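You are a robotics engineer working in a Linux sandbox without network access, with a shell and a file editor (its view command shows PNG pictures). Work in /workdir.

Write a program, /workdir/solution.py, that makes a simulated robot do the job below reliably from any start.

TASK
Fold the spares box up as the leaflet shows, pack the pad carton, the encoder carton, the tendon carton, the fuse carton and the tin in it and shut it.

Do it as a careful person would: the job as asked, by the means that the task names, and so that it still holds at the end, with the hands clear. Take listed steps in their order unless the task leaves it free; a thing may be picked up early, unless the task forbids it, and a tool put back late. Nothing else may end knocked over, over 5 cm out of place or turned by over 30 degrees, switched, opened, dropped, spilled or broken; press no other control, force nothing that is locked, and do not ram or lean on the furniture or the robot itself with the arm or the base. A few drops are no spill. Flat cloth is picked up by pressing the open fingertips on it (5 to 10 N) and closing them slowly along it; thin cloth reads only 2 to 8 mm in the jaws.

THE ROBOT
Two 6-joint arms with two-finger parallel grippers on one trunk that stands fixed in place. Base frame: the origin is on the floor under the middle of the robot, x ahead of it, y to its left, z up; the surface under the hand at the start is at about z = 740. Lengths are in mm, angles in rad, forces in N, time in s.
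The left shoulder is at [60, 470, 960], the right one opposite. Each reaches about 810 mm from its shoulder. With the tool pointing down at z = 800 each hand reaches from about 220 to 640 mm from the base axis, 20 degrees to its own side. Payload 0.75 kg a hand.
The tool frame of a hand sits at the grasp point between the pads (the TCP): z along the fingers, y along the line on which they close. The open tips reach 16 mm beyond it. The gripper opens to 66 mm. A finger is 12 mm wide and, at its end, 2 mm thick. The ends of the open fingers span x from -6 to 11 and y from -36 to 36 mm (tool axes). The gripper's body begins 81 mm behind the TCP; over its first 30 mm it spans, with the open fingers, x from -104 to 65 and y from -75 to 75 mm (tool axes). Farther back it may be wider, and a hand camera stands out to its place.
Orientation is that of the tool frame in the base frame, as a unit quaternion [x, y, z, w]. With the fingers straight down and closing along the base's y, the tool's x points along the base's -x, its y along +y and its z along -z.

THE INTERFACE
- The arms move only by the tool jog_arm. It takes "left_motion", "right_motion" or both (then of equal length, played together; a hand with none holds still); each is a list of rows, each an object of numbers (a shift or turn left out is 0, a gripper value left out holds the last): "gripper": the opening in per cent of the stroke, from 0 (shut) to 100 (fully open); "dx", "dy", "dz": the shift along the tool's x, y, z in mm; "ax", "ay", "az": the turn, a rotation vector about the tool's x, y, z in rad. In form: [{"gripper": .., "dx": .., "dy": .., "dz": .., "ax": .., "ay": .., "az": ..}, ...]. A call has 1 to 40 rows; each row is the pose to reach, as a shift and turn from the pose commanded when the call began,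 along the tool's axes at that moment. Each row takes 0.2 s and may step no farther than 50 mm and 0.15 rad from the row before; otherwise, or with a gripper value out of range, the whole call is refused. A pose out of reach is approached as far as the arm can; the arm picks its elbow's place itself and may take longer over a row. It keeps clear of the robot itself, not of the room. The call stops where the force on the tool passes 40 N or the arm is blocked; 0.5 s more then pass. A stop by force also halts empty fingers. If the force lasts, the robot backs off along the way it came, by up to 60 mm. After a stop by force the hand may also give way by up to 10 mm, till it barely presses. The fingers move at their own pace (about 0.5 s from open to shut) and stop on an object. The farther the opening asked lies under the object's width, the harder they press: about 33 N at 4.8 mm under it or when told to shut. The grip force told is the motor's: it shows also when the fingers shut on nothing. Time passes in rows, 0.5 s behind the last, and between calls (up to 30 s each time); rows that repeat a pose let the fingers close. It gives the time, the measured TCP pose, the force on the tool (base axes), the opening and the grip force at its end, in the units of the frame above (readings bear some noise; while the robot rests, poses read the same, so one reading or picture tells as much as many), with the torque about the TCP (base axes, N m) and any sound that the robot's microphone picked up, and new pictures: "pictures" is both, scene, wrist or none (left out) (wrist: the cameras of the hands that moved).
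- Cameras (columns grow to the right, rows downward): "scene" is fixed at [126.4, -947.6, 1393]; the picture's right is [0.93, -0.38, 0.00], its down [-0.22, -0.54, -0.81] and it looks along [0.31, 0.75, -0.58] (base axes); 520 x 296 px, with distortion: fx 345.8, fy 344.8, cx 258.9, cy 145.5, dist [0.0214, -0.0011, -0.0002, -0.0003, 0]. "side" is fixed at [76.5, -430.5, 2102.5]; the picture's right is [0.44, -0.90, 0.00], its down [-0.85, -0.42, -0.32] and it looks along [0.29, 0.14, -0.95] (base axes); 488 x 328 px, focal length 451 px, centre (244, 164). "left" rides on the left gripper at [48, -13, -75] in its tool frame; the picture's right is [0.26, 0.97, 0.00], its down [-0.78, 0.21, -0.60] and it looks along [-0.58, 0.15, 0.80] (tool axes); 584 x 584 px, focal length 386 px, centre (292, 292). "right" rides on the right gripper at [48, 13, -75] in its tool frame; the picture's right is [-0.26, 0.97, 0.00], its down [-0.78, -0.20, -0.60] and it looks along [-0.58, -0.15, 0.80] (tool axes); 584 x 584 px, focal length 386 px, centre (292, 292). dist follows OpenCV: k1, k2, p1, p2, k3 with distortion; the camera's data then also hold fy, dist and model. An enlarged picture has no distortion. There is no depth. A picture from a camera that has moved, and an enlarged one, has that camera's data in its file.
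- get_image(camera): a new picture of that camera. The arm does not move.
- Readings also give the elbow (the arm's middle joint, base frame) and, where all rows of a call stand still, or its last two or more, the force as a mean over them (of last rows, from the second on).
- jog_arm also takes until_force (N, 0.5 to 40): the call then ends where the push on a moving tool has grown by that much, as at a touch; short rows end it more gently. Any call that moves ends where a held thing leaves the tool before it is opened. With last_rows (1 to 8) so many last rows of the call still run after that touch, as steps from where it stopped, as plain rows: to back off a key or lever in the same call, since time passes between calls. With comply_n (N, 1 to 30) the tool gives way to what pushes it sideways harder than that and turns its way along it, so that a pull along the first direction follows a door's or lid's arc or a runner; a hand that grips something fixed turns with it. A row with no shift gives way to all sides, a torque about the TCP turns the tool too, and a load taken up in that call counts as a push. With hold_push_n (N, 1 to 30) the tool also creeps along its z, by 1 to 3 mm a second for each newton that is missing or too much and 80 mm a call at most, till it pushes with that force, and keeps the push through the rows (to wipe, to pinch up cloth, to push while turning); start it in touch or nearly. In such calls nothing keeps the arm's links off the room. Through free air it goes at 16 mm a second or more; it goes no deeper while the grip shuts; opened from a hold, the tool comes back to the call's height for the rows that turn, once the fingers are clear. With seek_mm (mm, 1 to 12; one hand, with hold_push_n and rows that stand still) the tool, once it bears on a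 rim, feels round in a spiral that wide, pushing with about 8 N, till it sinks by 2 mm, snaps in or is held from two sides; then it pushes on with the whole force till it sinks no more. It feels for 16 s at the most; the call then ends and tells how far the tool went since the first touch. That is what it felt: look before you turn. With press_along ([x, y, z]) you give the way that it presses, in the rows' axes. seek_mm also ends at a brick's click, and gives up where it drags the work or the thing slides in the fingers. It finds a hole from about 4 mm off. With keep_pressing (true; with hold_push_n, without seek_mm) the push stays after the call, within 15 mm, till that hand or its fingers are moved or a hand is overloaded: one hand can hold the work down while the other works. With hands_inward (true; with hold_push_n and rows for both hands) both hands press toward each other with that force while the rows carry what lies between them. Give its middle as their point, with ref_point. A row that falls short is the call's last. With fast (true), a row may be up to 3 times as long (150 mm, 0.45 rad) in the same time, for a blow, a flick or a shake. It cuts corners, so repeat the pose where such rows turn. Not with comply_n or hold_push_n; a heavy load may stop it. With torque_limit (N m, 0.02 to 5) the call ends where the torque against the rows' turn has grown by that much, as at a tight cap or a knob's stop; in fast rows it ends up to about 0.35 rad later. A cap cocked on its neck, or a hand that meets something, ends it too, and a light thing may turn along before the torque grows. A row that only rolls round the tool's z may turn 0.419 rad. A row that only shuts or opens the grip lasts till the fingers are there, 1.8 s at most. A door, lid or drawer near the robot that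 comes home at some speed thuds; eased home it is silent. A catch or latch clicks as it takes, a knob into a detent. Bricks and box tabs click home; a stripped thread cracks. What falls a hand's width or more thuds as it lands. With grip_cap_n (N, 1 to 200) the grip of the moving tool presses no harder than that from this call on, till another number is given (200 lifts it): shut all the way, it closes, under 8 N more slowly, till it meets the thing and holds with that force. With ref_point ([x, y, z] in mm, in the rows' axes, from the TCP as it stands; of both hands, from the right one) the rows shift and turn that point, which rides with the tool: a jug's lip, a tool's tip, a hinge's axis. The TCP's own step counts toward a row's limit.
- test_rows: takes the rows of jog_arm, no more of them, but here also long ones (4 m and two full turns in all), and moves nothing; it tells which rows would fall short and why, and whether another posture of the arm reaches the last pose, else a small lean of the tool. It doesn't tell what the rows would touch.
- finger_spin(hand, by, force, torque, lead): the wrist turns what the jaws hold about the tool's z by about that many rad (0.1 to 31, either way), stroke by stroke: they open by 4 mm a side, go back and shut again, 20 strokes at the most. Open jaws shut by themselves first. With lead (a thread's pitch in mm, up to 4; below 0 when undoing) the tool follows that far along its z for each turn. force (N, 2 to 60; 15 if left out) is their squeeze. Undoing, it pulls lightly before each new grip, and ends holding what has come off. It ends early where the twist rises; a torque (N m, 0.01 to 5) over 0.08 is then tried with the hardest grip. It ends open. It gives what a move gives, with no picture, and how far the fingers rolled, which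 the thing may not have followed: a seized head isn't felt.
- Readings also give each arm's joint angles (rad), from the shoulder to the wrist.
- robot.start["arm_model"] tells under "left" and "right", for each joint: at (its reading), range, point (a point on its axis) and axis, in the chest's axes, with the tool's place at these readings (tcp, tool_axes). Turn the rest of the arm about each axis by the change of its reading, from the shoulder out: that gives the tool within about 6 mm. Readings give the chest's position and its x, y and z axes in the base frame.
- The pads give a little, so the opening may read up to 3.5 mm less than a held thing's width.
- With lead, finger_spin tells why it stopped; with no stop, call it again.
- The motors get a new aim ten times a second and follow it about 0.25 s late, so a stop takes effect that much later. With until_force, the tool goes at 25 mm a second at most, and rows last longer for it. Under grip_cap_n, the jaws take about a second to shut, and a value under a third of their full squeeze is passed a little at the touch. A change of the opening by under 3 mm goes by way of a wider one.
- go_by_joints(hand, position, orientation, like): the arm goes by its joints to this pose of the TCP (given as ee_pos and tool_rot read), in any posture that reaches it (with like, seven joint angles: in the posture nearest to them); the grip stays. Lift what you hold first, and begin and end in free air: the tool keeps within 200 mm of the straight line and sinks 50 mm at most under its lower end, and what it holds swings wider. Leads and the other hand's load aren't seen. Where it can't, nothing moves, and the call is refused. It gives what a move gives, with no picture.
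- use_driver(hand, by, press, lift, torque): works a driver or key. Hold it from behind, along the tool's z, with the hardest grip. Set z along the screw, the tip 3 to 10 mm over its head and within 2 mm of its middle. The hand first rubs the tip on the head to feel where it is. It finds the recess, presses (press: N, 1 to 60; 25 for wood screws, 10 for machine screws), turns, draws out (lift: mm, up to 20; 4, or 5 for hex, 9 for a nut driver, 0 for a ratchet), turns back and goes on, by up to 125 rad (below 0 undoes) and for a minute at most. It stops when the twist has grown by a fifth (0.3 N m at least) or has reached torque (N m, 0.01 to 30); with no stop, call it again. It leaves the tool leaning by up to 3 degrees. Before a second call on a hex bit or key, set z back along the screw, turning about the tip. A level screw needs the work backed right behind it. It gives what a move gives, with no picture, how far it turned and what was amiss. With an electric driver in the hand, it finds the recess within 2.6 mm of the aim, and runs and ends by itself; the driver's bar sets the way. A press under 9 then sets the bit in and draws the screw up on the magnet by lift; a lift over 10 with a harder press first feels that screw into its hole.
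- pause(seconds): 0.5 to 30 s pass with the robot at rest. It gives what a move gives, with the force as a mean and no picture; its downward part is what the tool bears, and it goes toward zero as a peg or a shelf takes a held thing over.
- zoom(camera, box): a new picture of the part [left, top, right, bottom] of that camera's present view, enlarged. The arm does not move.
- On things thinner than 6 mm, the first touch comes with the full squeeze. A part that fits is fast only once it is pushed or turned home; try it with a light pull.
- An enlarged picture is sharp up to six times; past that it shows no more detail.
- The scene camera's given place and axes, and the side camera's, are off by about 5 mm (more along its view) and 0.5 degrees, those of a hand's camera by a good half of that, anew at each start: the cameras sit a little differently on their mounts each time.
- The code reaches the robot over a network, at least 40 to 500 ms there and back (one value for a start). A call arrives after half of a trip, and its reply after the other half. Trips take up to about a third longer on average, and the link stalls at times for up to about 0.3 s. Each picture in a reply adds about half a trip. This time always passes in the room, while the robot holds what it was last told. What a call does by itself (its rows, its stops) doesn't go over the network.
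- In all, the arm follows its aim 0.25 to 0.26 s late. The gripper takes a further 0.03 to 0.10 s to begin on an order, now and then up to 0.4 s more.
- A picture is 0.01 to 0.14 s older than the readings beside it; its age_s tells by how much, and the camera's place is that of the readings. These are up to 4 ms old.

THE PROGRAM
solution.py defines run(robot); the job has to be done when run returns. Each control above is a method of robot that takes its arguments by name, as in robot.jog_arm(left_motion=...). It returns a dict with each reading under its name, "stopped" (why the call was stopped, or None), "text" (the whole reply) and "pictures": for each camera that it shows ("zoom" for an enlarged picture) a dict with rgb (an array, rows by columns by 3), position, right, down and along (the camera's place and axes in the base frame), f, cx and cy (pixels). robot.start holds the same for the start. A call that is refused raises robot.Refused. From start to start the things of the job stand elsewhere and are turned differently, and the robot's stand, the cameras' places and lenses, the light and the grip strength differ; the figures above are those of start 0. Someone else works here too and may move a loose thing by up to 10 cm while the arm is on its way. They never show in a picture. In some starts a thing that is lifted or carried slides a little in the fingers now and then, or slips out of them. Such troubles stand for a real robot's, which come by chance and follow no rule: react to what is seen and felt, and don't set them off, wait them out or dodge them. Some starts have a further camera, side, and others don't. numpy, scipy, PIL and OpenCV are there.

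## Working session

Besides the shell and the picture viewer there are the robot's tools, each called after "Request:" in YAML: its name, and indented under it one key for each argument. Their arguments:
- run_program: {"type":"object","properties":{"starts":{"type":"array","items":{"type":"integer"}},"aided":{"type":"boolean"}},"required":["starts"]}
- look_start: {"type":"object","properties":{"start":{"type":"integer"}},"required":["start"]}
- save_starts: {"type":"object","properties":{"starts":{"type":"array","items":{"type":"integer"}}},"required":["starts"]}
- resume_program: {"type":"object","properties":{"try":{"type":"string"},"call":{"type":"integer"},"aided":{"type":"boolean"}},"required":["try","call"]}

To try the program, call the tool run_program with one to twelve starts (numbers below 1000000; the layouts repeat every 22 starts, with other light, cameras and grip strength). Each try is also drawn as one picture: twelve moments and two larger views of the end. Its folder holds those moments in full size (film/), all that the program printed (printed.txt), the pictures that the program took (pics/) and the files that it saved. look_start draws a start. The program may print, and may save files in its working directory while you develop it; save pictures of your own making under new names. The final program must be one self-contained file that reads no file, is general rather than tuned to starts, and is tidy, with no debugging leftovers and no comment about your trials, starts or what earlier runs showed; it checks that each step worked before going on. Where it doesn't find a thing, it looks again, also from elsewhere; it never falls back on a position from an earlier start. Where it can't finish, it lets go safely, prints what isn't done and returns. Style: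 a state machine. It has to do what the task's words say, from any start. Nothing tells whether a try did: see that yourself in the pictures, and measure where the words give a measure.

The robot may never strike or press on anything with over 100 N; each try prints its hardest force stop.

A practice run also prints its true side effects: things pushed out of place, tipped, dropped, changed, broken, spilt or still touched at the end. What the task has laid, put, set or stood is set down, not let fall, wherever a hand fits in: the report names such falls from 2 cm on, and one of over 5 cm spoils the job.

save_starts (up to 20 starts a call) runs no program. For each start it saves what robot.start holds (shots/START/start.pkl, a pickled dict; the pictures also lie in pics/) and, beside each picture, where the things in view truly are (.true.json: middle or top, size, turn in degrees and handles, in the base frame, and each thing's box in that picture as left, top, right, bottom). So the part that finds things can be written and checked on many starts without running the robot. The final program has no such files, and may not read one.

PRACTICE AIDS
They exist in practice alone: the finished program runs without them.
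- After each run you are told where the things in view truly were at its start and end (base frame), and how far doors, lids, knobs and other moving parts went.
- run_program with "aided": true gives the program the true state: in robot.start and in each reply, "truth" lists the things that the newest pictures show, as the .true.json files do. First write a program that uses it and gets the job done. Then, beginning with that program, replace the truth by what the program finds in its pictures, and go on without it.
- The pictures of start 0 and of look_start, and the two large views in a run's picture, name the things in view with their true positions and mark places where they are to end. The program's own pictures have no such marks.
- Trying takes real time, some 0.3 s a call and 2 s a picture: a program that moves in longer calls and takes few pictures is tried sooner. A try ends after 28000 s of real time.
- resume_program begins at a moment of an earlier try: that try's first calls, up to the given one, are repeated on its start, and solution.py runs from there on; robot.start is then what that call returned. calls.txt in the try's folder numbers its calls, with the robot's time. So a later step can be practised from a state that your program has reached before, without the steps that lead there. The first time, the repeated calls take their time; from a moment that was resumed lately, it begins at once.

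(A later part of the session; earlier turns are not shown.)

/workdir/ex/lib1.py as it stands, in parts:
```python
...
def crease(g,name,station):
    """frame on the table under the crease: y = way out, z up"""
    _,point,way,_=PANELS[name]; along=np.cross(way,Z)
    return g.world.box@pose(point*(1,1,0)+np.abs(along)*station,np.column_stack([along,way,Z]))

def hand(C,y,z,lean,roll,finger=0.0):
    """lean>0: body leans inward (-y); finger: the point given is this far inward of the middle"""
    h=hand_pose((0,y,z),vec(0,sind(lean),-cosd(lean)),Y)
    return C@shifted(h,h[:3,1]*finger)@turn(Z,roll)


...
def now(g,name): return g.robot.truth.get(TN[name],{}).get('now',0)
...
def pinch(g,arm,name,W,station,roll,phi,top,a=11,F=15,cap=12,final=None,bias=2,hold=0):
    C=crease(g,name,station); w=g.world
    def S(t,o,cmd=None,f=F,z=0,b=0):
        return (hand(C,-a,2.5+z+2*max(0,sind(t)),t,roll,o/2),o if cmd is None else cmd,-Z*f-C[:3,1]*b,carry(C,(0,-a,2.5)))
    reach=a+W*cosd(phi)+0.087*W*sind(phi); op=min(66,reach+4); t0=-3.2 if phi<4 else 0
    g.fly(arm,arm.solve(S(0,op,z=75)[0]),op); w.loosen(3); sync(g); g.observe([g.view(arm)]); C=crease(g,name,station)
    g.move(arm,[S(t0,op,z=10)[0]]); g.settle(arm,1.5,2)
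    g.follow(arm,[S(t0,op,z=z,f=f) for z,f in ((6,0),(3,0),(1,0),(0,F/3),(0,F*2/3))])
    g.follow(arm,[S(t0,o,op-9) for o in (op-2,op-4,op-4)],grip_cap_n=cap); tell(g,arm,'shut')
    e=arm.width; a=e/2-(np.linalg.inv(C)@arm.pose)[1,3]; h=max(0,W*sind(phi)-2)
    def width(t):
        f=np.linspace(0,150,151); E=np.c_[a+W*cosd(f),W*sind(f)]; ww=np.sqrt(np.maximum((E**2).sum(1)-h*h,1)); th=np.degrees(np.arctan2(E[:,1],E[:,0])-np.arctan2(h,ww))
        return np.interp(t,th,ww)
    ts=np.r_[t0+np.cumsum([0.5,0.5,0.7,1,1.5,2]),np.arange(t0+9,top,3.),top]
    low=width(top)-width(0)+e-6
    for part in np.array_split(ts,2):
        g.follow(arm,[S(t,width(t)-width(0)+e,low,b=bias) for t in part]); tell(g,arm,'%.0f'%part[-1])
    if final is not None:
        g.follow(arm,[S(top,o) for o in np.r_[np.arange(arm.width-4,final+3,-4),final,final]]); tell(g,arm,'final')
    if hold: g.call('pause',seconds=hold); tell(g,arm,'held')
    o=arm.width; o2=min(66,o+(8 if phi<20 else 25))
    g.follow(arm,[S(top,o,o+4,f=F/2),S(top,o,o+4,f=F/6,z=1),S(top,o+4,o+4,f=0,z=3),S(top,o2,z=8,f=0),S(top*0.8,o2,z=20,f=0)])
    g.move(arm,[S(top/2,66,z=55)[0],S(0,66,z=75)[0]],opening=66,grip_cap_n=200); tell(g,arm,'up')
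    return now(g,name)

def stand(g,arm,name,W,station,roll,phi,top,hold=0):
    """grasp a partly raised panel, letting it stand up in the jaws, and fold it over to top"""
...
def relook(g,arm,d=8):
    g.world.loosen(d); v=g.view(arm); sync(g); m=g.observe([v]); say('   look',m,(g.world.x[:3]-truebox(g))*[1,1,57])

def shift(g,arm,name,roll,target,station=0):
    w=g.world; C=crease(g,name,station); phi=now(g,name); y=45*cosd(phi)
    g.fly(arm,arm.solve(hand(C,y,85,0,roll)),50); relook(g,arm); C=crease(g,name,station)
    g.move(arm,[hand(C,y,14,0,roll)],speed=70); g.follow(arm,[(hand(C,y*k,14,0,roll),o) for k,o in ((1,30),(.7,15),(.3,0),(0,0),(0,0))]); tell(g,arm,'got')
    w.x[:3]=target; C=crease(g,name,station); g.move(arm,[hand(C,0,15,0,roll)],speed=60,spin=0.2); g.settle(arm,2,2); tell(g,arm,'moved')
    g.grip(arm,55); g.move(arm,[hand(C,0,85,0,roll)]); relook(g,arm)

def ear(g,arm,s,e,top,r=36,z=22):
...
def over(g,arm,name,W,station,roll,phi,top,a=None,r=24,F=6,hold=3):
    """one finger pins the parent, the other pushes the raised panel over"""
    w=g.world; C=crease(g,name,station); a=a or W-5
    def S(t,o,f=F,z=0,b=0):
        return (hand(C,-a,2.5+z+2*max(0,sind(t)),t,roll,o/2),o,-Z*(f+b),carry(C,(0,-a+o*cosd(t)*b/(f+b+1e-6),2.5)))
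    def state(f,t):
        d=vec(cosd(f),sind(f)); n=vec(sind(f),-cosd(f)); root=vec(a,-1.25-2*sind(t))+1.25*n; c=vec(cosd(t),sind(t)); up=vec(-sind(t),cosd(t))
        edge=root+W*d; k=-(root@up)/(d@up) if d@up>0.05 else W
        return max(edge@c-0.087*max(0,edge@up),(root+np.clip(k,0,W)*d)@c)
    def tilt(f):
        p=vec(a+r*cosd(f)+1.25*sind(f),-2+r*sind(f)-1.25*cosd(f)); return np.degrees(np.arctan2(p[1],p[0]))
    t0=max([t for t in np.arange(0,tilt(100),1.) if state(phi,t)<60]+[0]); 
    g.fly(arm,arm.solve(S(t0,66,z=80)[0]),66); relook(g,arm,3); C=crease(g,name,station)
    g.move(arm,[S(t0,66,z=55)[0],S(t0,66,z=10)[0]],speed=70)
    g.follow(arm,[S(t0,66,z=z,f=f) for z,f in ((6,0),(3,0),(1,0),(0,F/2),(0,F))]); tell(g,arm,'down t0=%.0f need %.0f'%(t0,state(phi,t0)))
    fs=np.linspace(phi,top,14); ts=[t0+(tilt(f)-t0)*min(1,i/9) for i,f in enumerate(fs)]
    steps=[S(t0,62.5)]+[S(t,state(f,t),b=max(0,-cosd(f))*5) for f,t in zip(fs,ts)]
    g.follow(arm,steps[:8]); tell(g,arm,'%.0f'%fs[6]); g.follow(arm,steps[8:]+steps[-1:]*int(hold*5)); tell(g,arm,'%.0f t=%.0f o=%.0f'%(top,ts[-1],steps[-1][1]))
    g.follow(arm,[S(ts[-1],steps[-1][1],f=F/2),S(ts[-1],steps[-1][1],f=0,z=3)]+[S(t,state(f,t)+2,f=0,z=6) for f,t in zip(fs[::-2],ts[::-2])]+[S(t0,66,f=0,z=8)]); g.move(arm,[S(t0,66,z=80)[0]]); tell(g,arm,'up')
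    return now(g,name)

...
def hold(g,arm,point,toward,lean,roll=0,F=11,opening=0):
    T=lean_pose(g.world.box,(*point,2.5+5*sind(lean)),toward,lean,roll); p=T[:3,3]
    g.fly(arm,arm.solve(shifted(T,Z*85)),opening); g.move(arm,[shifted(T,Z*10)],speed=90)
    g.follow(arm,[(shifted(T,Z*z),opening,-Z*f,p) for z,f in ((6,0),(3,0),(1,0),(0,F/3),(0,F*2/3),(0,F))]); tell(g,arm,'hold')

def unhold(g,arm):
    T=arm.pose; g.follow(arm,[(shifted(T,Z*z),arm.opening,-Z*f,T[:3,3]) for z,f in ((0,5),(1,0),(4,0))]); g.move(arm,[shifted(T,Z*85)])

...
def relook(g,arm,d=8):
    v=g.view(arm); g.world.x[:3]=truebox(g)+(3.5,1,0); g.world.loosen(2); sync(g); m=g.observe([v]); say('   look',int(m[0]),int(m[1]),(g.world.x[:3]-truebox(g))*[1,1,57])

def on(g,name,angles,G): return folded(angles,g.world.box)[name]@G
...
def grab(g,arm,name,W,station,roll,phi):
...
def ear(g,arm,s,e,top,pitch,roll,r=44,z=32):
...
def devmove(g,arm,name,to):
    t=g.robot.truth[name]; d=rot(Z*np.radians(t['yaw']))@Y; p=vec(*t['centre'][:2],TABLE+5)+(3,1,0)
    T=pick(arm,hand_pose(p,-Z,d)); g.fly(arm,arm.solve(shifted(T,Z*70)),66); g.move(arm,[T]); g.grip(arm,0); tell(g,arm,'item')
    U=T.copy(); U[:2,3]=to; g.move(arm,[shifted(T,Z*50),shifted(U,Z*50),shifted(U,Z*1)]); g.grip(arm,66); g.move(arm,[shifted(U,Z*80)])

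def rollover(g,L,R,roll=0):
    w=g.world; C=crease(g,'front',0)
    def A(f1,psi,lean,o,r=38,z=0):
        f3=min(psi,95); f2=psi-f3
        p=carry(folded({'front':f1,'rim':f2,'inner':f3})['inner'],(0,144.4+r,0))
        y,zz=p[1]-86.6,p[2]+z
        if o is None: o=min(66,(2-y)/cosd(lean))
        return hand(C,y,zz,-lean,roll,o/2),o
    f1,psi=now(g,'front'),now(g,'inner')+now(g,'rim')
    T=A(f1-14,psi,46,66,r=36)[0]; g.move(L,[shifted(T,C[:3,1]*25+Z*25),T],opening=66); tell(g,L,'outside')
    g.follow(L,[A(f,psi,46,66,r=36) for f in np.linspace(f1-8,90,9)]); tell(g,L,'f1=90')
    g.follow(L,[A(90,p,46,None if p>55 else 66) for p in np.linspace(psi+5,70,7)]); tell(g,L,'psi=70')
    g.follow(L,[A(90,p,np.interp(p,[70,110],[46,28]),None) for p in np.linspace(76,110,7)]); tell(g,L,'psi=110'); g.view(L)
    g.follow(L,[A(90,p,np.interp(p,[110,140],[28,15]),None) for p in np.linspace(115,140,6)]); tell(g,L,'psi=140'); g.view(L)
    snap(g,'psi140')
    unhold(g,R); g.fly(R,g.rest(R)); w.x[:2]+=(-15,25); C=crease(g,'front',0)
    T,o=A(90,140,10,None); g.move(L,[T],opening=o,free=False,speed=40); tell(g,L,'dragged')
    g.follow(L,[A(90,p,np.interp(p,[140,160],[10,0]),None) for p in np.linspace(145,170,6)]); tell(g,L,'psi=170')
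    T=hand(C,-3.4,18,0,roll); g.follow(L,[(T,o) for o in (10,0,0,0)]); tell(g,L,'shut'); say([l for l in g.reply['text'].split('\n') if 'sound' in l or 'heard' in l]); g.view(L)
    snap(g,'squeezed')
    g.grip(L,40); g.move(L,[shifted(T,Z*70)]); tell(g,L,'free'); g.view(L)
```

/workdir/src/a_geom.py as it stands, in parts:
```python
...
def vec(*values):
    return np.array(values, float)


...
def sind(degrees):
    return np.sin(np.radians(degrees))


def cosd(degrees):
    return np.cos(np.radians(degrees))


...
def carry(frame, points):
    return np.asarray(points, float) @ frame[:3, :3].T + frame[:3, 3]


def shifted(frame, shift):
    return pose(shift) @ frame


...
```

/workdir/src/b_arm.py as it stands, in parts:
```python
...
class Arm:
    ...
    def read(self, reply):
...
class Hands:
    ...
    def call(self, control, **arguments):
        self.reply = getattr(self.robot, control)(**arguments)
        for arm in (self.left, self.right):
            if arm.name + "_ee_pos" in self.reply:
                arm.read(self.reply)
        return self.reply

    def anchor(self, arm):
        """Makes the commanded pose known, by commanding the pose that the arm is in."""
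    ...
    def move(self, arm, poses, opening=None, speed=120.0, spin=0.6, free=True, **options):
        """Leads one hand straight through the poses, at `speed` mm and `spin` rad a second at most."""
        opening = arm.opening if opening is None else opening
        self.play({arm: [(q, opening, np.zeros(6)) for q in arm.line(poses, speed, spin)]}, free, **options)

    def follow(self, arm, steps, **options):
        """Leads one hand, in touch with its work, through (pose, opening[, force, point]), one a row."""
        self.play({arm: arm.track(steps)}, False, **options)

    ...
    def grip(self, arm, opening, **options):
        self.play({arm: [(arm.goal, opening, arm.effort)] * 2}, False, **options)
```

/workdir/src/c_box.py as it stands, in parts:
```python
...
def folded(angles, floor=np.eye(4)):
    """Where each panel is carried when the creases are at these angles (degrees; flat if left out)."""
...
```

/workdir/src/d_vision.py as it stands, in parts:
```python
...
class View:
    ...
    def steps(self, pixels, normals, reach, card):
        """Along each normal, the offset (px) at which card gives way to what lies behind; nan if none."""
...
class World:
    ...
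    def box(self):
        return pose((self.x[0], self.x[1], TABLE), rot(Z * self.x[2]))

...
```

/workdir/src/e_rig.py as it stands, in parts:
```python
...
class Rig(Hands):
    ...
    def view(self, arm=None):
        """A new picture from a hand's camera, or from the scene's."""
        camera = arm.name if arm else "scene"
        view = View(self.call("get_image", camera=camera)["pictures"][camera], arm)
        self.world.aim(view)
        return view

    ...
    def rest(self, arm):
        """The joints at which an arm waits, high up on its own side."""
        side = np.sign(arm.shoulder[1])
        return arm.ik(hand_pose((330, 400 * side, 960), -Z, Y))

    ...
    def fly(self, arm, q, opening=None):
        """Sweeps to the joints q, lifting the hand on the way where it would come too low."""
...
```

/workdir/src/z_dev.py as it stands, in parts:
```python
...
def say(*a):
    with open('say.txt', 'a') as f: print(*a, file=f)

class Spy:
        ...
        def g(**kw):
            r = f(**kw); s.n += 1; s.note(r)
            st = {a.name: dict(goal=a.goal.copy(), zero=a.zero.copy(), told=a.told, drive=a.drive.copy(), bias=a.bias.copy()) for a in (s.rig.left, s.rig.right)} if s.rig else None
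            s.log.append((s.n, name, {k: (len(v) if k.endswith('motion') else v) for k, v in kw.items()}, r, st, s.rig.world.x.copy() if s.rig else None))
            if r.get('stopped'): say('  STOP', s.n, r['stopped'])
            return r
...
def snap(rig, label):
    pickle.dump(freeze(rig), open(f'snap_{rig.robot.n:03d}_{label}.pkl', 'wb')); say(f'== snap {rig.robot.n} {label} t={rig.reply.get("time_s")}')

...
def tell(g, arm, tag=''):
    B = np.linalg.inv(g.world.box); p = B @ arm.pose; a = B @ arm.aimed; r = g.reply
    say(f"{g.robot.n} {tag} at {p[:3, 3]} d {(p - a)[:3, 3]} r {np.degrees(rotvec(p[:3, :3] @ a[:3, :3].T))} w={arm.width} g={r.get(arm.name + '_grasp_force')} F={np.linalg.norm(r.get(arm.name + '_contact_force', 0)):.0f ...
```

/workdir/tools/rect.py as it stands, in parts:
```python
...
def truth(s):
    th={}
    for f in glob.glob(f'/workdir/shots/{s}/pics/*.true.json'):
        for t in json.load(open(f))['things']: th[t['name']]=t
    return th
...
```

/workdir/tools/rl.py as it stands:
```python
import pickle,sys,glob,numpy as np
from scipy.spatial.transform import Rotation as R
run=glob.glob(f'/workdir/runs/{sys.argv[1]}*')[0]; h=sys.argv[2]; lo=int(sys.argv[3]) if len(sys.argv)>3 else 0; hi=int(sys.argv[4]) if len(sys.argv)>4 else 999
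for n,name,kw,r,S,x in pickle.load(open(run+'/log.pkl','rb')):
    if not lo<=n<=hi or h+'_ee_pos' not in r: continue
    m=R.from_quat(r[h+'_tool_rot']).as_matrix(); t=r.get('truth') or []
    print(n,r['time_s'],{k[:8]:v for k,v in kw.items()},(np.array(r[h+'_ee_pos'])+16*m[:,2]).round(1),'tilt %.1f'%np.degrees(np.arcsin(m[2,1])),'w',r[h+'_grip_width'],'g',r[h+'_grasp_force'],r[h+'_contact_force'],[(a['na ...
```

```bash
cd /workdir
python3 - <<'E'
import re
s=open('ex/lib1.py').read()
old=s[s.index("    g.follow(arm,[S(ts[-1],steps[-1][1],f=F/2),S(ts[-1]"):s.index("    return now(g,name)\n\ndef lean_pose")]
new="""    g.follow(arm,[S(t,state(f,t)+1) for f,t in zip(fs[::-2],ts[::-2])]+[S(t0,66)]+[S(t0,66,z=z,f=f) for z,f in ((0,F/2),(1,0),(4,0),(8,0))]); g.move(arm,[S(t0,66,z=80)[0]]); tell(g,arm,'up')
"""
s=s.replace(old,new)
s=s[:s.index("def rollover")]
s+='''
def rollover(g,L,R,roll=0,f1=80,zb=22):
    w=g.world; C=crease(g,'front',0)
    def A(f1,psi,r=38,F=0,most=46):
        f2=np.interp(f1+psi,[225,270],[8,75]); f3=psi-f2
        a=carry(folded({'front':f1,'rim':f2,'inner':f3})['inner'],(0,144.4+r,0))[1:]-(86.6,0)
        b=vec(1.25+(zb-1.25)/np.tan(np.radians(f1)),zb); d=b-a
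        lean=np.clip(np.degrees(np.arctan2(-d[1],d[0])),0,most); o=min(66,d@vec(cosd(lean),-sind(lean))) if lean>0 else d[0]
        if lean==most: o=min(66,(b[0]-a[0]+0.18*(a[1]-zb))/(cosd(lean)+0.18*sind(lean)))
        T=hand(C,a[0],a[1],-lean,roll,o/2)
        return T,o,-Z*F,T[:3,3]
    p1,psi=now(g,'front'),now(g,'inner')+now(g,'rim')
    T=A(p1-14,psi,r=36)[0]; g.move(L,[shifted(T,C[:3,1]*25+Z*25),T],opening=66); tell(g,L,'outside')
    g.follow(L,[(A(f,psi,r=36)[0],66) for f in np.linspace(p1-8,f1,8)]); tell(g,L,'f1')
    g.follow(L,[A(f1,p) for p in np.linspace(psi+5,80,8)]); tell(g,L,'psi=80')
    g.follow(L,[A(f1,p) for p in np.linspace(85,105,5)]); tell(g,L,'psi=105')
    g.follow(L,[A(f1,p) for p in np.linspace(110,130,5)]); tell(g,L,'psi=130'); g.view(L)
    snap(g,'psi130')
    unhold(g,R); g.fly(R,g.rest(R)); tell(g,L,'alone')
    g.follow(L,[A(f,p,F=2) for f,p in zip(np.linspace(f1,85,5),np.linspace(134,150,5))]); tell(g,L,'psi=150')
    g.follow(L,[A(f,p,F=3) for f,p in zip(np.linspace(86,88,5),np.linspace(153,165,5))]); tell(g,L,'psi=165'); g.view(L)
    g.follow(L,[A(f,p,F=4) for f,p in zip(np.linspace(88,90,5),np.linspace(168,180,5))]); tell(g,L,'psi=180'); say(heard(g))
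    T=hand(C,-3.4,14,0,roll); g.follow(L,[(T,o,-Z*4,T[:3,3]) for o in (6,4,4,4)]); tell(g,L,'shut'); say(heard(g)); g.view(L)
    snap(g,'squeezed')
    g.grip(L,40); g.move(L,[shifted(T,Z*70)]); tell(g,L,'free'); g.view(L)

def heard(g): return [l for l in g.reply['text'].split('\\n') if not l.startswith(('left','right','chest','time'))]
'''
open('ex/lib1.py','w').write(s)
E
cat ex/p11.py ex/p10.py ex/p9.py; ls runs/029*/ | head -20; cat runs/032*/say.txt | cut -c1-200 | head -8
```

```text
def experiment(g):
    L,R,w=g.left,g.right,g.world
    relook(g,R); G=np.linalg.inv(w.box)@L.aimed
    g.fly(R,g.rest(R))
    w.x[:3]=(372,-118,np.radians(3)); g.move(L,[w.box@G],free=False,speed=30,spin=0.15); tell(g,L,'moved')
    g.grip(L,25); g.move(L,[L.aimed@pose((0,0,-40)),shifted(L.aimed@pose((0,0,-40)),Z*50)]); relook(g,L)
    hold(g,R,(0,-125),-Y,20,0,F=4)
    ear(g,L,-1,1,147,12,0); unhold(g,R); snap(g,'ears')
    hold(g,R,(0,-35),-Y,15,np.pi,F=8)
    G=grab(g,L,'inner',49.1,0,0,now(g,'inner')); say(G[:3,3])
    for part in ((0.05,0.1,0.2,0.3),(0.45,0.6,0.8,1)):
        g.move(L,[on(g,'inner',{'front':72*k,'inner':90-72*k},G) for k in part],free=False,speed=30,spin=0.3); tell(g,L,'lift')
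    g.call('pause',seconds=2); g.grip(L,30); T=L.aimed; g.move(L,[shifted(T,Z*45)]); tell(g,L,'released'); g.view(L); snap(g,'lifted')
    g.move(L,[hand(w.box,190,120,-30,0)])
    rollover(g,L,R)
def experiment(g):
    L,R,w=g.left,g.right,g.world
    g.call('get_image',camera='right'); g.fly(R,g.rest(R))
    G=grab(g,L,'inner',52.2,38,0,18.5)
    g.move(L,[on(g,'inner',{'inner':f},G) for f in np.linspace(90,42,6)],free=False,spin=0.4)
    T=L.aimed; g.follow(L,[(T,0,-Z*f,carry(w.box,(38,144,0))) for f in (2,4)]); tell(g,L,'holding'); snap(g,'held')
    ear(g,R,1,-1,147,5,np.pi); ear(g,R,-1,-1,147,5,0); snap(g,'back')
    ear(g,R,1,1,147,12,0); snap(g,'three'); ear(g,R,-1,1,147,12,np.pi); snap(g,'ears')
def experiment(g):
    L,R,w=g.left,g.right,g.world
    g.call('get_image',camera='right')
    over(g,R,('side',1),51.1,0,np.pi,76.7,148); over(g,R,('side',-1),51.1,0,0,72.5,148); snap(g,'over')
    shift(g,R,('side',-1),0,(360,-135,np.radians(15))); snap(g,'shifted')
    pinch(g,R,'inner',49.1,0,0,0,44,a=10,hold=3); snap(g,'lip')
    g.fly(R,g.rest(R)); hold(g,L,(0,55),Y,20)
    for s in (1,-1): sweep(g,R,s,-1,0)
    snap(g,'back')
calls.txt
film
film.png
log.pkl
pics
printed.txt
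say.txt
snap_117_shifted.pkl
snap_141_sides.pkl
snap_151_ear.pkl
snap_161_ear.pkl
snap_171_ear.pkl
snap_181_ear.pkl
snap_181_end.pkl
solution.py
   look 10 48 [ 4.2 -1.9 -0.9]
186 raised at [ 37.5 144.6  39.2] d [-0.5  0.2 -0.9] r [-0.3  0.1 -0. ] w=7.3 g=9.6 F=18 | left front ear=-0.9 inner wall=51.5 wall top=12.8 front wall=2.1 left side=82.7 right side=73.0 | box [363.0,
188 holding at [ 37.1 175.9  23.5] d [-0.9  2.8 -3.6] r [ 0.5  0.  -0. ] w=2.1 g=30.7 F=9 | inner wall=37.1 left front ear=-0.9 wall top=3.0 left side=82.7 right side=73.0 | box [359.0, -136.0, 742.0]
== snap 188 held t=338.6
   look 72 134 [ 3.7  3.5 -0.1]
192 got at [  82.1 -125.5   33.9] d [0.7 1.7 1.9] r [-0.  -0.7 -0.6] w=2.1 g=31.2 F=16 | left back ear=1.4 inner wall=37.5 left front ear=-0.9 wall top=1.6 front wall=-1.1 left lid wing=0.7 left side=
193 74 at [ 37.8 -96.4  33.6] d [-1.4 -0.7  1.1] r [ 0.2 -0.1  0.1] w=2.1 g=30.9 F=13 | left back ear=72.8 inner wall=37.1 left front ear=-0.9 wall top=0.9 left side=89.9 | box [357.0, -136.0, 742.0] 
194 147 at [ 58.1 -48.2  33.7] d [ 0.7 -1.9  1.2] r [ 0.1 -0.4 -0.4] w=2.1 g=31.2 F=13 | left back ear=147.4 left side=89.8 inner wall=36.9 left front ear=-0.9 wall top=0.8 right side=72.9 | box [359.
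```

```bash
cd /workdir && cat > ex/p13.py <<'E'
def experiment(g):
    L,R,w=g.left,g.right,g.world
    g.call('get_image',camera='right')
    over(g,R,('side',1),51.1,0,np.pi,76.7,160); over(g,R,('side',-1),51.1,0,0,72.5,160); snap(g,'over')
    shift(g,R,('side',-1),0,(378,-122,np.radians(4))); snap(g,'shifted')
    pinch(g,R,'inner',49.1,0,0,0,44,a=10,hold=3); snap(g,'lip'); relook(g,R); g.fly(R,g.rest(R))
    g.robot.truth['pad carton']=dict(centre=(352,107),yaw=105); devmove(g,L,'pad carton',(440,205))
    hold(g,R,(0,-125),-Y,20,0,F=4)
    ear(g,L,-1,1,150,12,0); unhold(g,R); g.fly(R,g.rest(R)); snap(g,'ear1')
    G=grab(g,L,'inner',49.1,0,0,19)
    g.move(L,[on(g,'inner',{'inner':f},G) for f in np.linspace(90,45,6)],free=False,spin=0.4)
    T=L.aimed; g.follow(L,[(T,0,-Z*f,carry(w.box,(0,144,0))) for f in (2,4)]); tell(g,L,'holding'); snap(g,'held')
    ear(g,R,1,-1,150,5,np.pi); ear(g,R,-1,-1,150,5,0)
    ear(g,R,1,1,150,12,0); snap(g,'ears')
    hold(g,R,(0,-38),-Y,16,np.pi,F=8); snap(g,'anchored')
    g.move(L,[on(g,'inner',{'inner':f},G) for f in np.linspace(50,80,4)],free=False,spin=0.4)
    for part in ((0.05,0.1,0.2,0.3),(0.45,0.6,0.8,1)):
        g.move(L,[on(g,'inner',{'front':86*k,'inner':80-75*k},G) for k in part],free=False,speed=30,spin=0.3); tell(g,L,'lift')
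    g.call('pause',seconds=2); g.grip(L,40); T=L.aimed; g.move(L,[shifted(T,Z*35+w.box[:3,1]*35)]); g.view(L); tell(g,L,'released'); snap(g,'lifted')
    g.move(L,[hand(w.box,190,130,-40,0)])
    rollover(g,L,R)
E
./b ex/p13.py 029 141
```

```text
1072 lines
```

Request:
resume_program:
  try: "029_start14"
  call: 141
  aided: true

```text
start 14: the program ran to its end; ended at 283 s after 16 calls; force stops 1, the hardest at 40 N; side effects: none; picture: runs/037_start14/film.png
truly, at the start (base frame, mm): spares box middle [352.0, -164.0, 741.0], turned -176.0 degrees; pad carton middle [352.0, 107.0, 749.0], turned 105.0 degrees; spares box inside top [352.0, -166.0, 743.0], turned -176.0 degrees; encoder carton middle [333.0, 206.0, 750.0], turned 29.0 degrees; tendon carton middle [562.0, 183.0, 749.0], turned -138.0 degrees; fuse carton middle [433.0, 133.0, 749.0], turned 119.0 degrees; tin middle [636.0, 120.0, 749.0], turned 178.0 degrees; spares box right side middle [245.0, -172.0, 741.0], turned to -0.0 degrees (shut 90.0, open 0.0); spares box front wall middle [343.0, -52.0, 741.0], turned to -0.0 degrees (shut 90.0, open 0.0); spares box right front ear middle [237.0, -60.0, 741.0], turned to -0.0 degrees (shut 90.0, open 0.0); spares box wall top middle [341.0, -23.0, 741.0], turned to -0.0 degrees (shut 90.0, open 0.0); spares box back wall middle [361.0, -276.0, 741.0], turned to -0.0 degrees (shut 90.0, open 0.0); spares box left side middle [459.0, -155.0, 741.0], turned to -0.0 degrees (shut 90.0, open 0.0); spares box inner wall middle [339.0, 5.0, 741.0], turned to -0.0 degrees (shut 90.0, open 0.0); spares box right back ear middle [254.0, -284.0, 741.0], turned to 0.0 degrees (shut 90.0, open 0.0); spares box left front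 ear middle [450.0, -43.0, 741.0], turned to -0.0 degrees (shut 90.0, open 0.0)
truly, at the end (base frame, mm): spares box middle [380.0, -149.0, 741.0], turned -179.0 degrees; pad carton middle [352.0, 107.0, 749.0], turned 105.0 degrees; spares box inside top [380.0, -151.0, 743.0], turned -179.0 degrees; encoder carton middle [333.0, 206.0, 750.0], turned 29.0 degrees; tendon carton middle [562.0, 183.0, 749.0], turned -138.0 degrees; fuse carton middle [433.0, 133.0, 749.0], turned 119.0 degrees; tin middle [636.0, 120.0, 749.0], turned 178.0 degrees; spares box right side middle [296.0, -150.0, 767.0], turned to 84.8 degrees (shut 90.0, open 0.0); spares box right back ear middle [293.0, -262.0, 766.0], turned to -9.8 degrees (shut 90.0, open 0.0); spares box right front ear middle [290.0, -38.0, 766.0], turned to -9.7 degrees (shut 90.0, open 0.0); spares box back wall middle [381.0, -262.0, 742.0], turned to 0.0 degrees (shut 90.0, open 0.0); spares box front wall middle [379.0, -37.0, 742.0], turned to 0.2 degrees (shut 90.0, open 0.0); spares box left side middle [465.0, -149.0, 767.0], turned to 83.3 degrees (shut 90.0, open 0.0); spares box wall top middle [379.0, -8.0, 742.0], turned to -0.0 degrees (shut 90.0, open 0.0); spares box inner wall middle [378.0, 20.0, 742.0], turned to -0.0 degrees (shut 90.0, open 0.0); spares box left back ear middle [468.0, -260.0, 767.0], turned to -4.8 degrees (shut 90.0, open 0.0)
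truly, parts that move: spares box right side turns from 90 (shut) to 0 (open) degrees: -0 at the start, -0 to 148.4 on the way, 84.8 at the end; spares box front wall turns from 90 (shut) to 0 (open) degrees: -0 at the start, -0 to 0.3 on the way, 0.2 at the end; spares box right front ear turns from 90 (shut) to 0 (open) degrees: -0 at the start, -27.5 to 0.1 on the way, -9.7 at the end; spares box wall top turns from 90 (shut) to 0 (open) degrees: -0 at the start, -0 to -0 on the way, -0 at the end; spares box back wall turns from 90 (shut) to 0 (open) degrees: -0 at the start, -0 to 0.2 on the way, 0 at the end; spares box left side turns from 90 (shut) to 0 (open) degrees: -0 at the start, -0 to 144.6 on the way, 83.3 at the end; spares box inner wall turns from 90 (shut) to 0 (open) degrees: -0 at the start, -0 to -0 on the way, -0 at the end; spares box right back ear turns from 90 (shut) to 0 (open) degrees: 0 at the start, -27.7 to 0 on the way, -9.8 at the end
```

```bash
cd /workdir && cut -c1-260 runs/037*/say.txt; python3 tools/rl.py 037 right | cut -c1-260
```

```text
   look 94 95 [ 4.2  1.9 -0.2]
146 down t0=5 need 59 at [67.2 -1.5  6.6] d [-0.9 -1.5  1. ] r [-0.2 -0.   0.5] w=66.0 g=0.0 F=21 | left side=76.6 left back ear=-0.6 right side=72.5 | box [380.0, -151.0, 741.0] -179.0 tilt 0
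147 115 at [57.  -1.2 11.4] d [ 2.  -1.2  0.7] r [ 0.1  0.2 -0.4] w=42.8 g=0.8 F=19 | left side=116.8 left back ear=-0.6 right side=72.5 | box [383.0, -150.0, 741.0] -179.0 tilt 0
148 160 t=17 o=25 at [51.9 -1.9 12.8] d [ 4.5 -1.9  6. ] r [ 0.4 -0.6 -0. ] w=26.3 g=3.8 F=27 | left side=144.6 left front ear=-17.7 left back ear=-18.0 right side=72.5 | box [382.0, -151.0, 741.0] -179.0 tilt 0
150 up at [67.3 -0.2 84.1] d [-0.9 -0.2 -1.5] r [ 0.2 -0.   0.1] w=65.9 g=0.0 F=7 | left side=83.7 left front ear=-4.5 left back ear=-4.9 right side=72.4 | box [377.0, -151.0, 741.0] -179.0 tilt 0
   look 93 110 [5.3 1.  0.7]
154 down t0=1 need 59 at [-69.7  -2.5   3.7] d [-1.4 -2.5  0.5] r [-0.2  0.  -0. ] w=65.8 g=0.2 F=19 | right side=72.4 left side=83.7 left back ear=-4.9 | box [377.0, -151.0, 741.0] -179.0 tilt 0
155 113 at [-59.1  -2.6  10.5] d [-3.4 -2.6  0.2] r [-0.2 -0.4  0.2] w=43.3 g=1.0 F=24 | right side=114.5 left side=83.6 left back ear=-4.9 left front ear=-4.5 | box [375.0, -151.0, 741.0] -179.0 tilt 0
156 160 t=17 o=25 at [-51.8  -2.4  10.6] d [-4.4 -2.4  3.8] r [0.  0.9 0.4] w=27.4 g=5.8 F=31 | right side=148.4 right back ear=-27.7 right front ear=-27.5 left side=83.6 left back ear=-4.9 left front ear=-4.5 | box [375.0, -151.0, 741.0] -179.0 tilt 0
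  STOP 157 stopped in row 8 (right hand): the force on the tool passed its limit at 40 N (the readings are from after the stop); the commanded pose is now the measured one
ide',-1),51.1,0,0,72.5,160); snap(g,'over')
  File "solution.py", line 957, in over
    g.follow(arm,[S(t,state(f,t)+1) for f,t in zip(fs[::-2],ts[::-2])]+[S(t0,66)]+[S(t0,66,z=z,f=f) for z,f in ((0,F/2),(1,0),(4,0),(8,0))]); g.move(arm,[S(t0,66,z=80)[0]]); tell(g,arm,'up')
  File "solution.py", line 311, in follow
    self.play({arm: arm.track(steps)}, False, **options)
  File "solution.py", line 297, in play
    raise Trouble(reply["stopped"] or next(l for l in reply["text"].split("\n") if "out of reach" in l))
<run_path>.Trouble: stopped in row 8 (right hand): the force on the tool passed its limit at 40 N (the readings are from after the stop); the commanded pose is now the measured one

== snap 157 end t=283.4
143 254.1 {'right_mo': 2} [ 448.2 -147.8  822.3] tilt -5.4 w 66.0 g 0.1 [12.7, 10.5, -4.0] [('left side', 76.7), ('left front ear', -0.5), ('left back ear', -0.6), ('right side', 72.5)] [[380.0, -151.0, 741.0]]
145 256.2 {'right_mo': 6} [ 448.1 -150.1  750.8] tilt -5.2 w 66.0 g 0.1 [-4.0, -4.0, 3.5] [('left side', 76.7), ('left front ear', -0.5), ('left back ear', -0.6), ('right side', 72.5)] [[380.0, -151.0, 741.0]]
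146 257.8 {'right_mo': 5} [ 449.4 -149.4  743.9] tilt -5.4 w 66.0 g 0.0 [-2.7, -1.9, 20.9] [('left side', 76.6), ('left front ear', -0.5), ('left back ear', -0.6), ('right side', 72.5)] [[380.0, -151.0, 741.0]]
147 260.0 {'right_mo': 8} [ 439.6 -146.7  749.8] tilt -21.3 w 42.8 g 0.8 [9.4, 7.1, 14.7] [('left side', 116.8), ('left front ear', -0.5), ('left back ear', -0.6), ('right side', 72.5)] [[383.0, -150.0, 741.0]]
148 265.0 {'right_mo': 22} [ 434.4 -148.1  750.9] tilt -18.4 w 26.3 g 3.8 [-4.3, -6.7, 25.8] [('left side', 144.6), ('left front ear', -17.7), ('left back ear', -18.0), ('right side', 72.5)] [[382.0, -151.0, 741.0]]
149 267.9 {'right_mo': 12} [ 450.7 -147.4  750.5] tilt -5.5 w 65.9 g 0.1 [1.6, 1.0, -8.1] [('left side', 83.7), ('left front ear', -4.5), ('left back ear', -4.9), ('right side', 72.4)] [[377.0, -151.0, 741.0]]
150 269.1 {'right_mo': 3} [ 450.2 -148.4  821.4] tilt -5.7 w 65.9 g 0.0 [1.6, 2.0, -6.3] [('left side', 83.7), ('left front ear', -4.5), ('left back ear', -4.9), ('right side', 72.4)] [[377.0, -151.0, 741.0]]
151 270.5 {'right_mo': 4} [ 315.6 -152.8  820.9] tilt -0.1 w 65.9 g 0.1 [7.3, 9.2, -4.2] [('right side', 72.4), ('left side', 83.7), ('left front ear', -4.5), ('left back ear', -4.9)] [[377.0, -151.0, 741.0]]
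153 272.5 {'right_mo': 6} [ 310.8 -155.5  749.1] tilt 0.5 w 65.9 g 0.1 [1.3, 0.5, 4.9] [('right side', 72.4), ('left side', 83.7), ('left back ear', -4.9)] [[377.0, -151.0, 741.0]]
154 274.1 {'right_mo': 5} [ 311.  -155.5  741.2] tilt 0.5 w 65.8 g 0.2 [-0.3, -3.2, 18.6] [('right side', 72.4), ('left side', 83.7), ('left back ear', -4.9)] [[377.0, -151.0, 741.0]]
155 276.3 {'right_mo': 8} [ 321.1 -157.2  747.2] tilt 18.5 w 43.3 g 1.0 [-7.3, -7.0, 21.7] [('right side', 114.5), ('left side', 83.6), ('left back ear', -4.9), ('left front ear', -4.5)] [[375.0, -151.0, 741.0]]
156 281.2 {'right_mo': 22} [ 328.3 -156.6  747.4] tilt 17.6 w 27.4 g 5.8 [-2.2, -3.4, 30.9] [('right side', 148.4), ('right back ear', -27.7), ('right front ear', -27.5), ('left side', 83.6), ('left back ear', -4.9), ('left front ear', -4.5)] [[375.0, -151.0, 
157 283.4 {'right_mo': 12} [ 315.  -154.1  746.5] tilt 8.2 w 59.7 g 0.1 [-6.3, -6.1, 2.2] [('right side', 84.8), ('right back ear', -9.8), ('right front ear', -9.7), ('left side', 83.3), ('left back ear', -4.8)] [[380.0, -149.0, 741.0]]
```

```bash
cd /workdir
python3 - <<'E'
s=open('ex/p13.py').read()
s=s.replace("""    over(g,R,('side',1),51.1,0,np.pi,76.7,160); over(g,R,('side',-1),51.1,0,0,72.5,160); snap(g,'over')
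""","""    g.anchor(R); g.move(R,[shifted(R.aimed,Z*80)],opening=66); relook(g,R)
""")
open('ex/p13.py','w').write(s)
E
./b ex/p13.py 037 157
```

```text
1072 lines
```

Request:
resume_program:
  try: "037_start14"
  call: 157
  aided: true

```text
start 14: the program ran to its end; ended at 294 s after 12 calls; force stops 1, the hardest at 40 N; side effects: none; picture: runs/038_start14/film.png
truly, at the start (base frame, mm): spares box middle [352.0, -164.0, 741.0], turned -176.0 degrees; pad carton middle [352.0, 107.0, 749.0], turned 105.0 degrees; spares box inside top [352.0, -166.0, 743.0], turned -176.0 degrees; encoder carton middle [333.0, 206.0, 750.0], turned 29.0 degrees; tendon carton middle [562.0, 183.0, 749.0], turned -138.0 degrees; fuse carton middle [433.0, 133.0, 749.0], turned 119.0 degrees; tin middle [636.0, 120.0, 749.0], turned 178.0 degrees; spares box right side middle [245.0, -172.0, 741.0], turned to -0.0 degrees (shut 90.0, open 0.0); spares box front wall middle [343.0, -52.0, 741.0], turned to -0.0 degrees (shut 90.0, open 0.0); spares box right front ear middle [237.0, -60.0, 741.0], turned to -0.0 degrees (shut 90.0, open 0.0); spares box wall top middle [341.0, -23.0, 741.0], turned to -0.0 degrees (shut 90.0, open 0.0); spares box back wall middle [361.0, -276.0, 741.0], turned to -0.0 degrees (shut 90.0, open 0.0); spares box left side middle [459.0, -155.0, 741.0], turned to -0.0 degrees (shut 90.0, open 0.0); spares box inner wall middle [339.0, 5.0, 741.0], turned to -0.0 degrees (shut 90.0, open 0.0); spares box right back ear middle [254.0, -284.0, 741.0], turned to 0.0 degrees (shut 90.0, open 0.0); spares box left front ear middle [450.0, -43.0, 741.0], turned to -0.0 degrees (shut 90.0, open 0.0)
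truly, at the end (base frame, mm): spares box middle [375.0, -120.0, 741.0], turned -176.0 degrees; pad carton middle [352.0, 107.0, 749.0], turned 105.0 degrees; spares box inside top [375.0, -122.0, 743.0], turned -176.0 degrees; encoder carton middle [333.0, 206.0, 750.0], turned 29.0 degrees; tendon carton middle [562.0, 183.0, 749.0], turned -138.0 degrees; fuse carton middle [433.0, 133.0, 749.0], turned 119.0 degrees; tin middle [636.0, 120.0, 749.0], turned 178.0 degrees; spares box right side middle [291.0, -126.0, 767.0], turned to 84.8 degrees (shut 90.0, open 0.0); spares box right back ear middle [294.0, -237.0, 766.0], turned to -9.8 degrees (shut 90.0, open 0.0); spares box right front ear middle [278.0, -14.0, 766.0], turned to -9.7 degrees (shut 90.0, open 0.0); spares box back wall middle [383.0, -232.0, 741.0], turned to -0.0 degrees (shut 90.0, open 0.0); spares box front wall middle [367.0, -8.0, 742.0], turned to 0.1 degrees (shut 90.0, open 0.0); spares box left side middle [459.0, -114.0, 767.0], turned to 83.2 degrees (shut 90.0, open 0.0); spares box wall top middle [365.0, 21.0, 742.0], turned to -0.0 degrees (shut 90.0, open 0.0); spares box inner wall middle [363.0, 49.0, 742.0], turned to -0.0 degrees (shut 90.0, open 0.0); spares box left back ear middle [469.0, -225.0, 767.0], turned to -4.8 degrees (shut 90.0, open 0.0)
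truly, parts that move: spares box right side turns from 90 (shut) to 0 (open) degrees: -0 at the start, -0 to 148.4 on the way, 84.8 at the end; spares box front wall turns from 90 (shut) to 0 (open) degrees: -0 at the start, -0 to 0.3 on the way, 0.1 at the end; spares box right front ear turns from 90 (shut) to 0 (open) degrees: -0 at the start, -27.5 to 0.1 on the way, -9.7 at the end; spares box wall top turns from 90 (shut) to 0 (open) degrees: -0 at the start, -0 to -0 on the way, -0 at the end; spares box back wall turns from 90 (shut) to 0 (open) degrees: -0 at the start, -0 to 0.3 on the way, -0 at the end; spares box left side turns from 90 (shut) to 0 (open) degrees: -0 at the start, -0 to 144.6 on the way, 83.2 at the end; spares box inner wall turns from 90 (shut) to 0 (open) degrees: -0 at the start, -0 to -0 on the way, -0 at the end; spares box right back ear turns from 90 (shut) to 0 (open) degrees: 0 at the start, -27.7 to 0 on the way, -9.8 at the end
```

```bash
cd /workdir; cat > tools/say.py <<'E'
import sys,glob,re
t=open(glob.glob(f'/workdir/runs/{sys.argv[1]}*'+(sys.argv[2] if len(sys.argv)>2 else ''))[0]+'/say.txt').read()
for a,b in (('left front ear','e++'),('right front ear','e-+'),('left back ear','e+-'),('right back ear','e--'),('left side','s+'),('right side','s-'),('inner wall','f3'),('wall top','f2'),('front wall','f1'),('back wall','bk'),('lid flap','flap'),('left lid wing','w+'),('right lid wing','w-'),('.0, ',','),('.0]',']'),(' tilt 0','')): t=t.replace(a,b)
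print('\n'.join(re.sub(r' +',' ',l)[:230] for l in t.split('\n')))
E
python3 tools/say.py 038
```

```text
 look 93 114 [6. 0.2 0.3]
 look 98 106 [ 4.1 -0.1 -0.3]
165 got at [-79.9 -0.2 13.1] d [ 1.5 -0.2 -0.9] r [-0.1 -0. 0.2] w=2.1 g=31.1 F=11 | s-=89.4 e--=-9.8 e-+=-9.7 s+=83.2 e+-=-4.8 | box [382,-147,742] -179.0
166 moved at [-81.6 -0.4 14.2] d [-0.2 -0.4 -0.8] r [-0. -0.1 0.1] w=2.1 g=30.9 F=10 | s-=89.1 e--=-9.8 e-+=-9.7 s+=83.2 e+-=-4.8 | box [375,-120,743] -176.0 tilt 1
 look 80 108 [ 3.2 -0. 0.1]
== snap 169 shifted t=None
Traceback (most recent call last):
 File "solution.py", line 797, in run
 try: experiment(rig)
 File "solution.py", line 1055, in experiment
 pinch(g,R,'inner',49.1,0,0,0,44,a=10,hold=3); snap(g,'lip'); relook(g,R); g.fly(R,g.rest(R))
 File "solution.py", line 861, in pinch
 g.fly(arm,arm.solve(S(0,op,z=75)[0]),op); w.loosen(3); sync(g); g.observe([g.view(arm)]); C=crease(g,name,station)
 File "solution.py", line 187, in solve
 raise Trouble(f"the {self.name} hand can't reach {np.round(tip[:3, 3])}")
<run_path>.Trouble: the right hand can't reach [366. 46. 818.]

== snap 169 end t=None
```

```bash
cd /workdir && python3 - <<'E'
s=open('ex/p13.py').read()
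s=s.replace("""    g.anchor(R); g.move(R,[shifted(R.aimed,Z*80)],opening=66); relook(g,R)
    shift(g,R,('side',-1),0,(378,-122,np.radians(4))); snap(g,'shifted')
""","""    shift(g,R,('side',-1),0,(372,-145,np.radians(5))); snap(g,'shifted')
""").replace("snap(g,'lip'); relook(g,R); g.fly","snap(g,'lip'); relook(g,R); shift(g,R,('side',-1),0,(378,-120,np.radians(4))); g.fly")
open('ex/p13.py','w').write(s)
E
./b ex/p13.py 038 169
```

```text
1071 lines
```

Request:
resume_program:
  try: "038_start14"
  call: 169
  aided: true

```text
start 14: the program ran to its end; ended at 318 s after 18 calls; force stops 2, the hardest at 40 N; side effects: none; picture: runs/039_start14/film.png
truly, at the start (base frame, mm): spares box middle [352.0, -164.0, 741.0], turned -176.0 degrees; pad carton middle [352.0, 107.0, 749.0], turned 105.0 degrees; spares box inside top [352.0, -166.0, 743.0], turned -176.0 degrees; encoder carton middle [333.0, 206.0, 750.0], turned 29.0 degrees; tendon carton middle [562.0, 183.0, 749.0], turned -138.0 degrees; fuse carton middle [433.0, 133.0, 749.0], turned 119.0 degrees; tin middle [636.0, 120.0, 749.0], turned 178.0 degrees; spares box right side middle [245.0, -172.0, 741.0], turned to -0.0 degrees (shut 90.0, open 0.0); spares box front wall middle [343.0, -52.0, 741.0], turned to -0.0 degrees (shut 90.0, open 0.0); spares box right front ear middle [237.0, -60.0, 741.0], turned to -0.0 degrees (shut 90.0, open 0.0); spares box wall top middle [341.0, -23.0, 741.0], turned to -0.0 degrees (shut 90.0, open 0.0); spares box back wall middle [361.0, -276.0, 741.0], turned to -0.0 degrees (shut 90.0, open 0.0); spares box left side middle [459.0, -155.0, 741.0], turned to -0.0 degrees (shut 90.0, open 0.0); spares box inner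 wall middle [339.0, 5.0, 741.0], turned to -0.0 degrees (shut 90.0, open 0.0); spares box right back ear middle [254.0, -284.0, 741.0], turned to 0.0 degrees (shut 90.0, open 0.0); spares box left front ear middle [450.0, -43.0, 741.0], turned to -0.0 degrees (shut 90.0, open 0.0)
truly, at the end (base frame, mm): spares box middle [367.0, -149.0, 742.0], turned -175.0 degrees; pad carton middle [352.0, 109.0, 749.0], turned 104.0 degrees; spares box inside top [367.0, -151.0, 743.0], turned -175.0 degrees; encoder carton middle [333.0, 206.0, 750.0], turned 29.0 degrees; tendon carton middle [562.0, 183.0, 749.0], turned -138.0 degrees; fuse carton middle [433.0, 133.0, 749.0], turned 119.0 degrees; tin middle [636.0, 120.0, 749.0], turned 178.0 degrees; spares box inner wall middle [352.0, 19.0, 748.0], turned to 15.2 degrees (shut 90.0, open 0.0); spares box wall top middle [354.0, -9.0, 741.0], turned to 0.1 degrees (shut 90.0, open 0.0); spares box front wall middle [357.0, -38.0, 741.0], turned to -0.0 degrees (shut 90.0, open 0.0); spares box left front ear middle [443.0, -29.0, 767.0], turned to -4.4 degrees (shut 90.0, open 0.0); spares box right front ear middle [269.0, -46.0, 766.0], turned to -9.6 degrees (shut 90.0, open 0.0); spares box left side middle [451.0, -142.0, 767.0], turned to 83.1 degrees (shut 90.0, open 0.0); spares box right side middle [284.0, -157.0, 767.0], turned to 84.7 degrees (shut 90.0, open 0.0); spares box back wall middle [377.0, -261.0, 742.0], turned to -0.0 degrees (shut 90.0, open 0.0); spares box left back ear middle [464.0, -253.0, 767.0], turned to -4.8 degrees (shut 90.0, open 0.0)
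truly, parts that move: spares box right side turns from 90 (shut) to 0 (open) degrees: -0 at the start, -0 to 89.4 on the way, 84.7 at the end; spares box front wall turns from 90 (shut) to 0 (open) degrees: -0 at the start, -0.3 to 0.2 on the way, -0 at the end; spares box right front ear turns from 90 (shut) to 0 (open) degrees: -0 at the start, -9.7 to -0 on the way, -9.6 at the end; spares box wall top turns from 90 (shut) to 0 (open) degrees: -0 at the start, -0 to 9.7 on the way, 0.1 at the end; spares box back wall turns from 90 (shut) to 0 (open) degrees: -0 at the start, -0 to 0.3 on the way, -0 at the end; spares box left side turns from 90 (shut) to 0 (open) degrees: -0 at the start, -0 to 83.3 on the way, 83.1 at the end; spares box inner wall turns from 90 (shut) to 0 (open) degrees: -0 at the start, -0 to 15.2 on the way, 15.2 at the end; spares box right back ear turns from 90 (shut) to 0 (open) degrees: 0 at the start, -9.8 to 0 on the way, -9.8 at the end
```

```bash
cd /workdir; python3 tools/say.py 039 | tail -n +8
```

```text
 STOP 187 stopped in row 10 (right hand): the force on the tool passed its limit at 40 N (the readings are from after the stop); the commanded pose is now the measured one
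'inner',49.1,0,0,0,44,a=10,hold=3); snap(g,'lip'); relook(g,R); shift(g,R,('side',-1),0,(378,-120,np.radians(4))); g.fly(R,g.rest(R))
 File "solution.py", line 872, in pinch
 g.follow(arm,[S(t,width(t)-width(0)+e,low,b=bias) for t in part]); tell(g,arm,'%.0f'%part[-1])
 File "solution.py", line 311, in follow
 self.play({arm: arm.track(steps)}, False, **options)
 File "solution.py", line 297, in play
 raise Trouble(reply["stopped"] or next(l for l in reply["text"].split("\n") if "out of reach" in l))
<run_path>.Trouble: stopped in row 10 (right hand): the force on the tool passed its limit at 40 N (the readings are from after the stop); the commanded pose is now the measured one

== snap 187 end t=318.2
```

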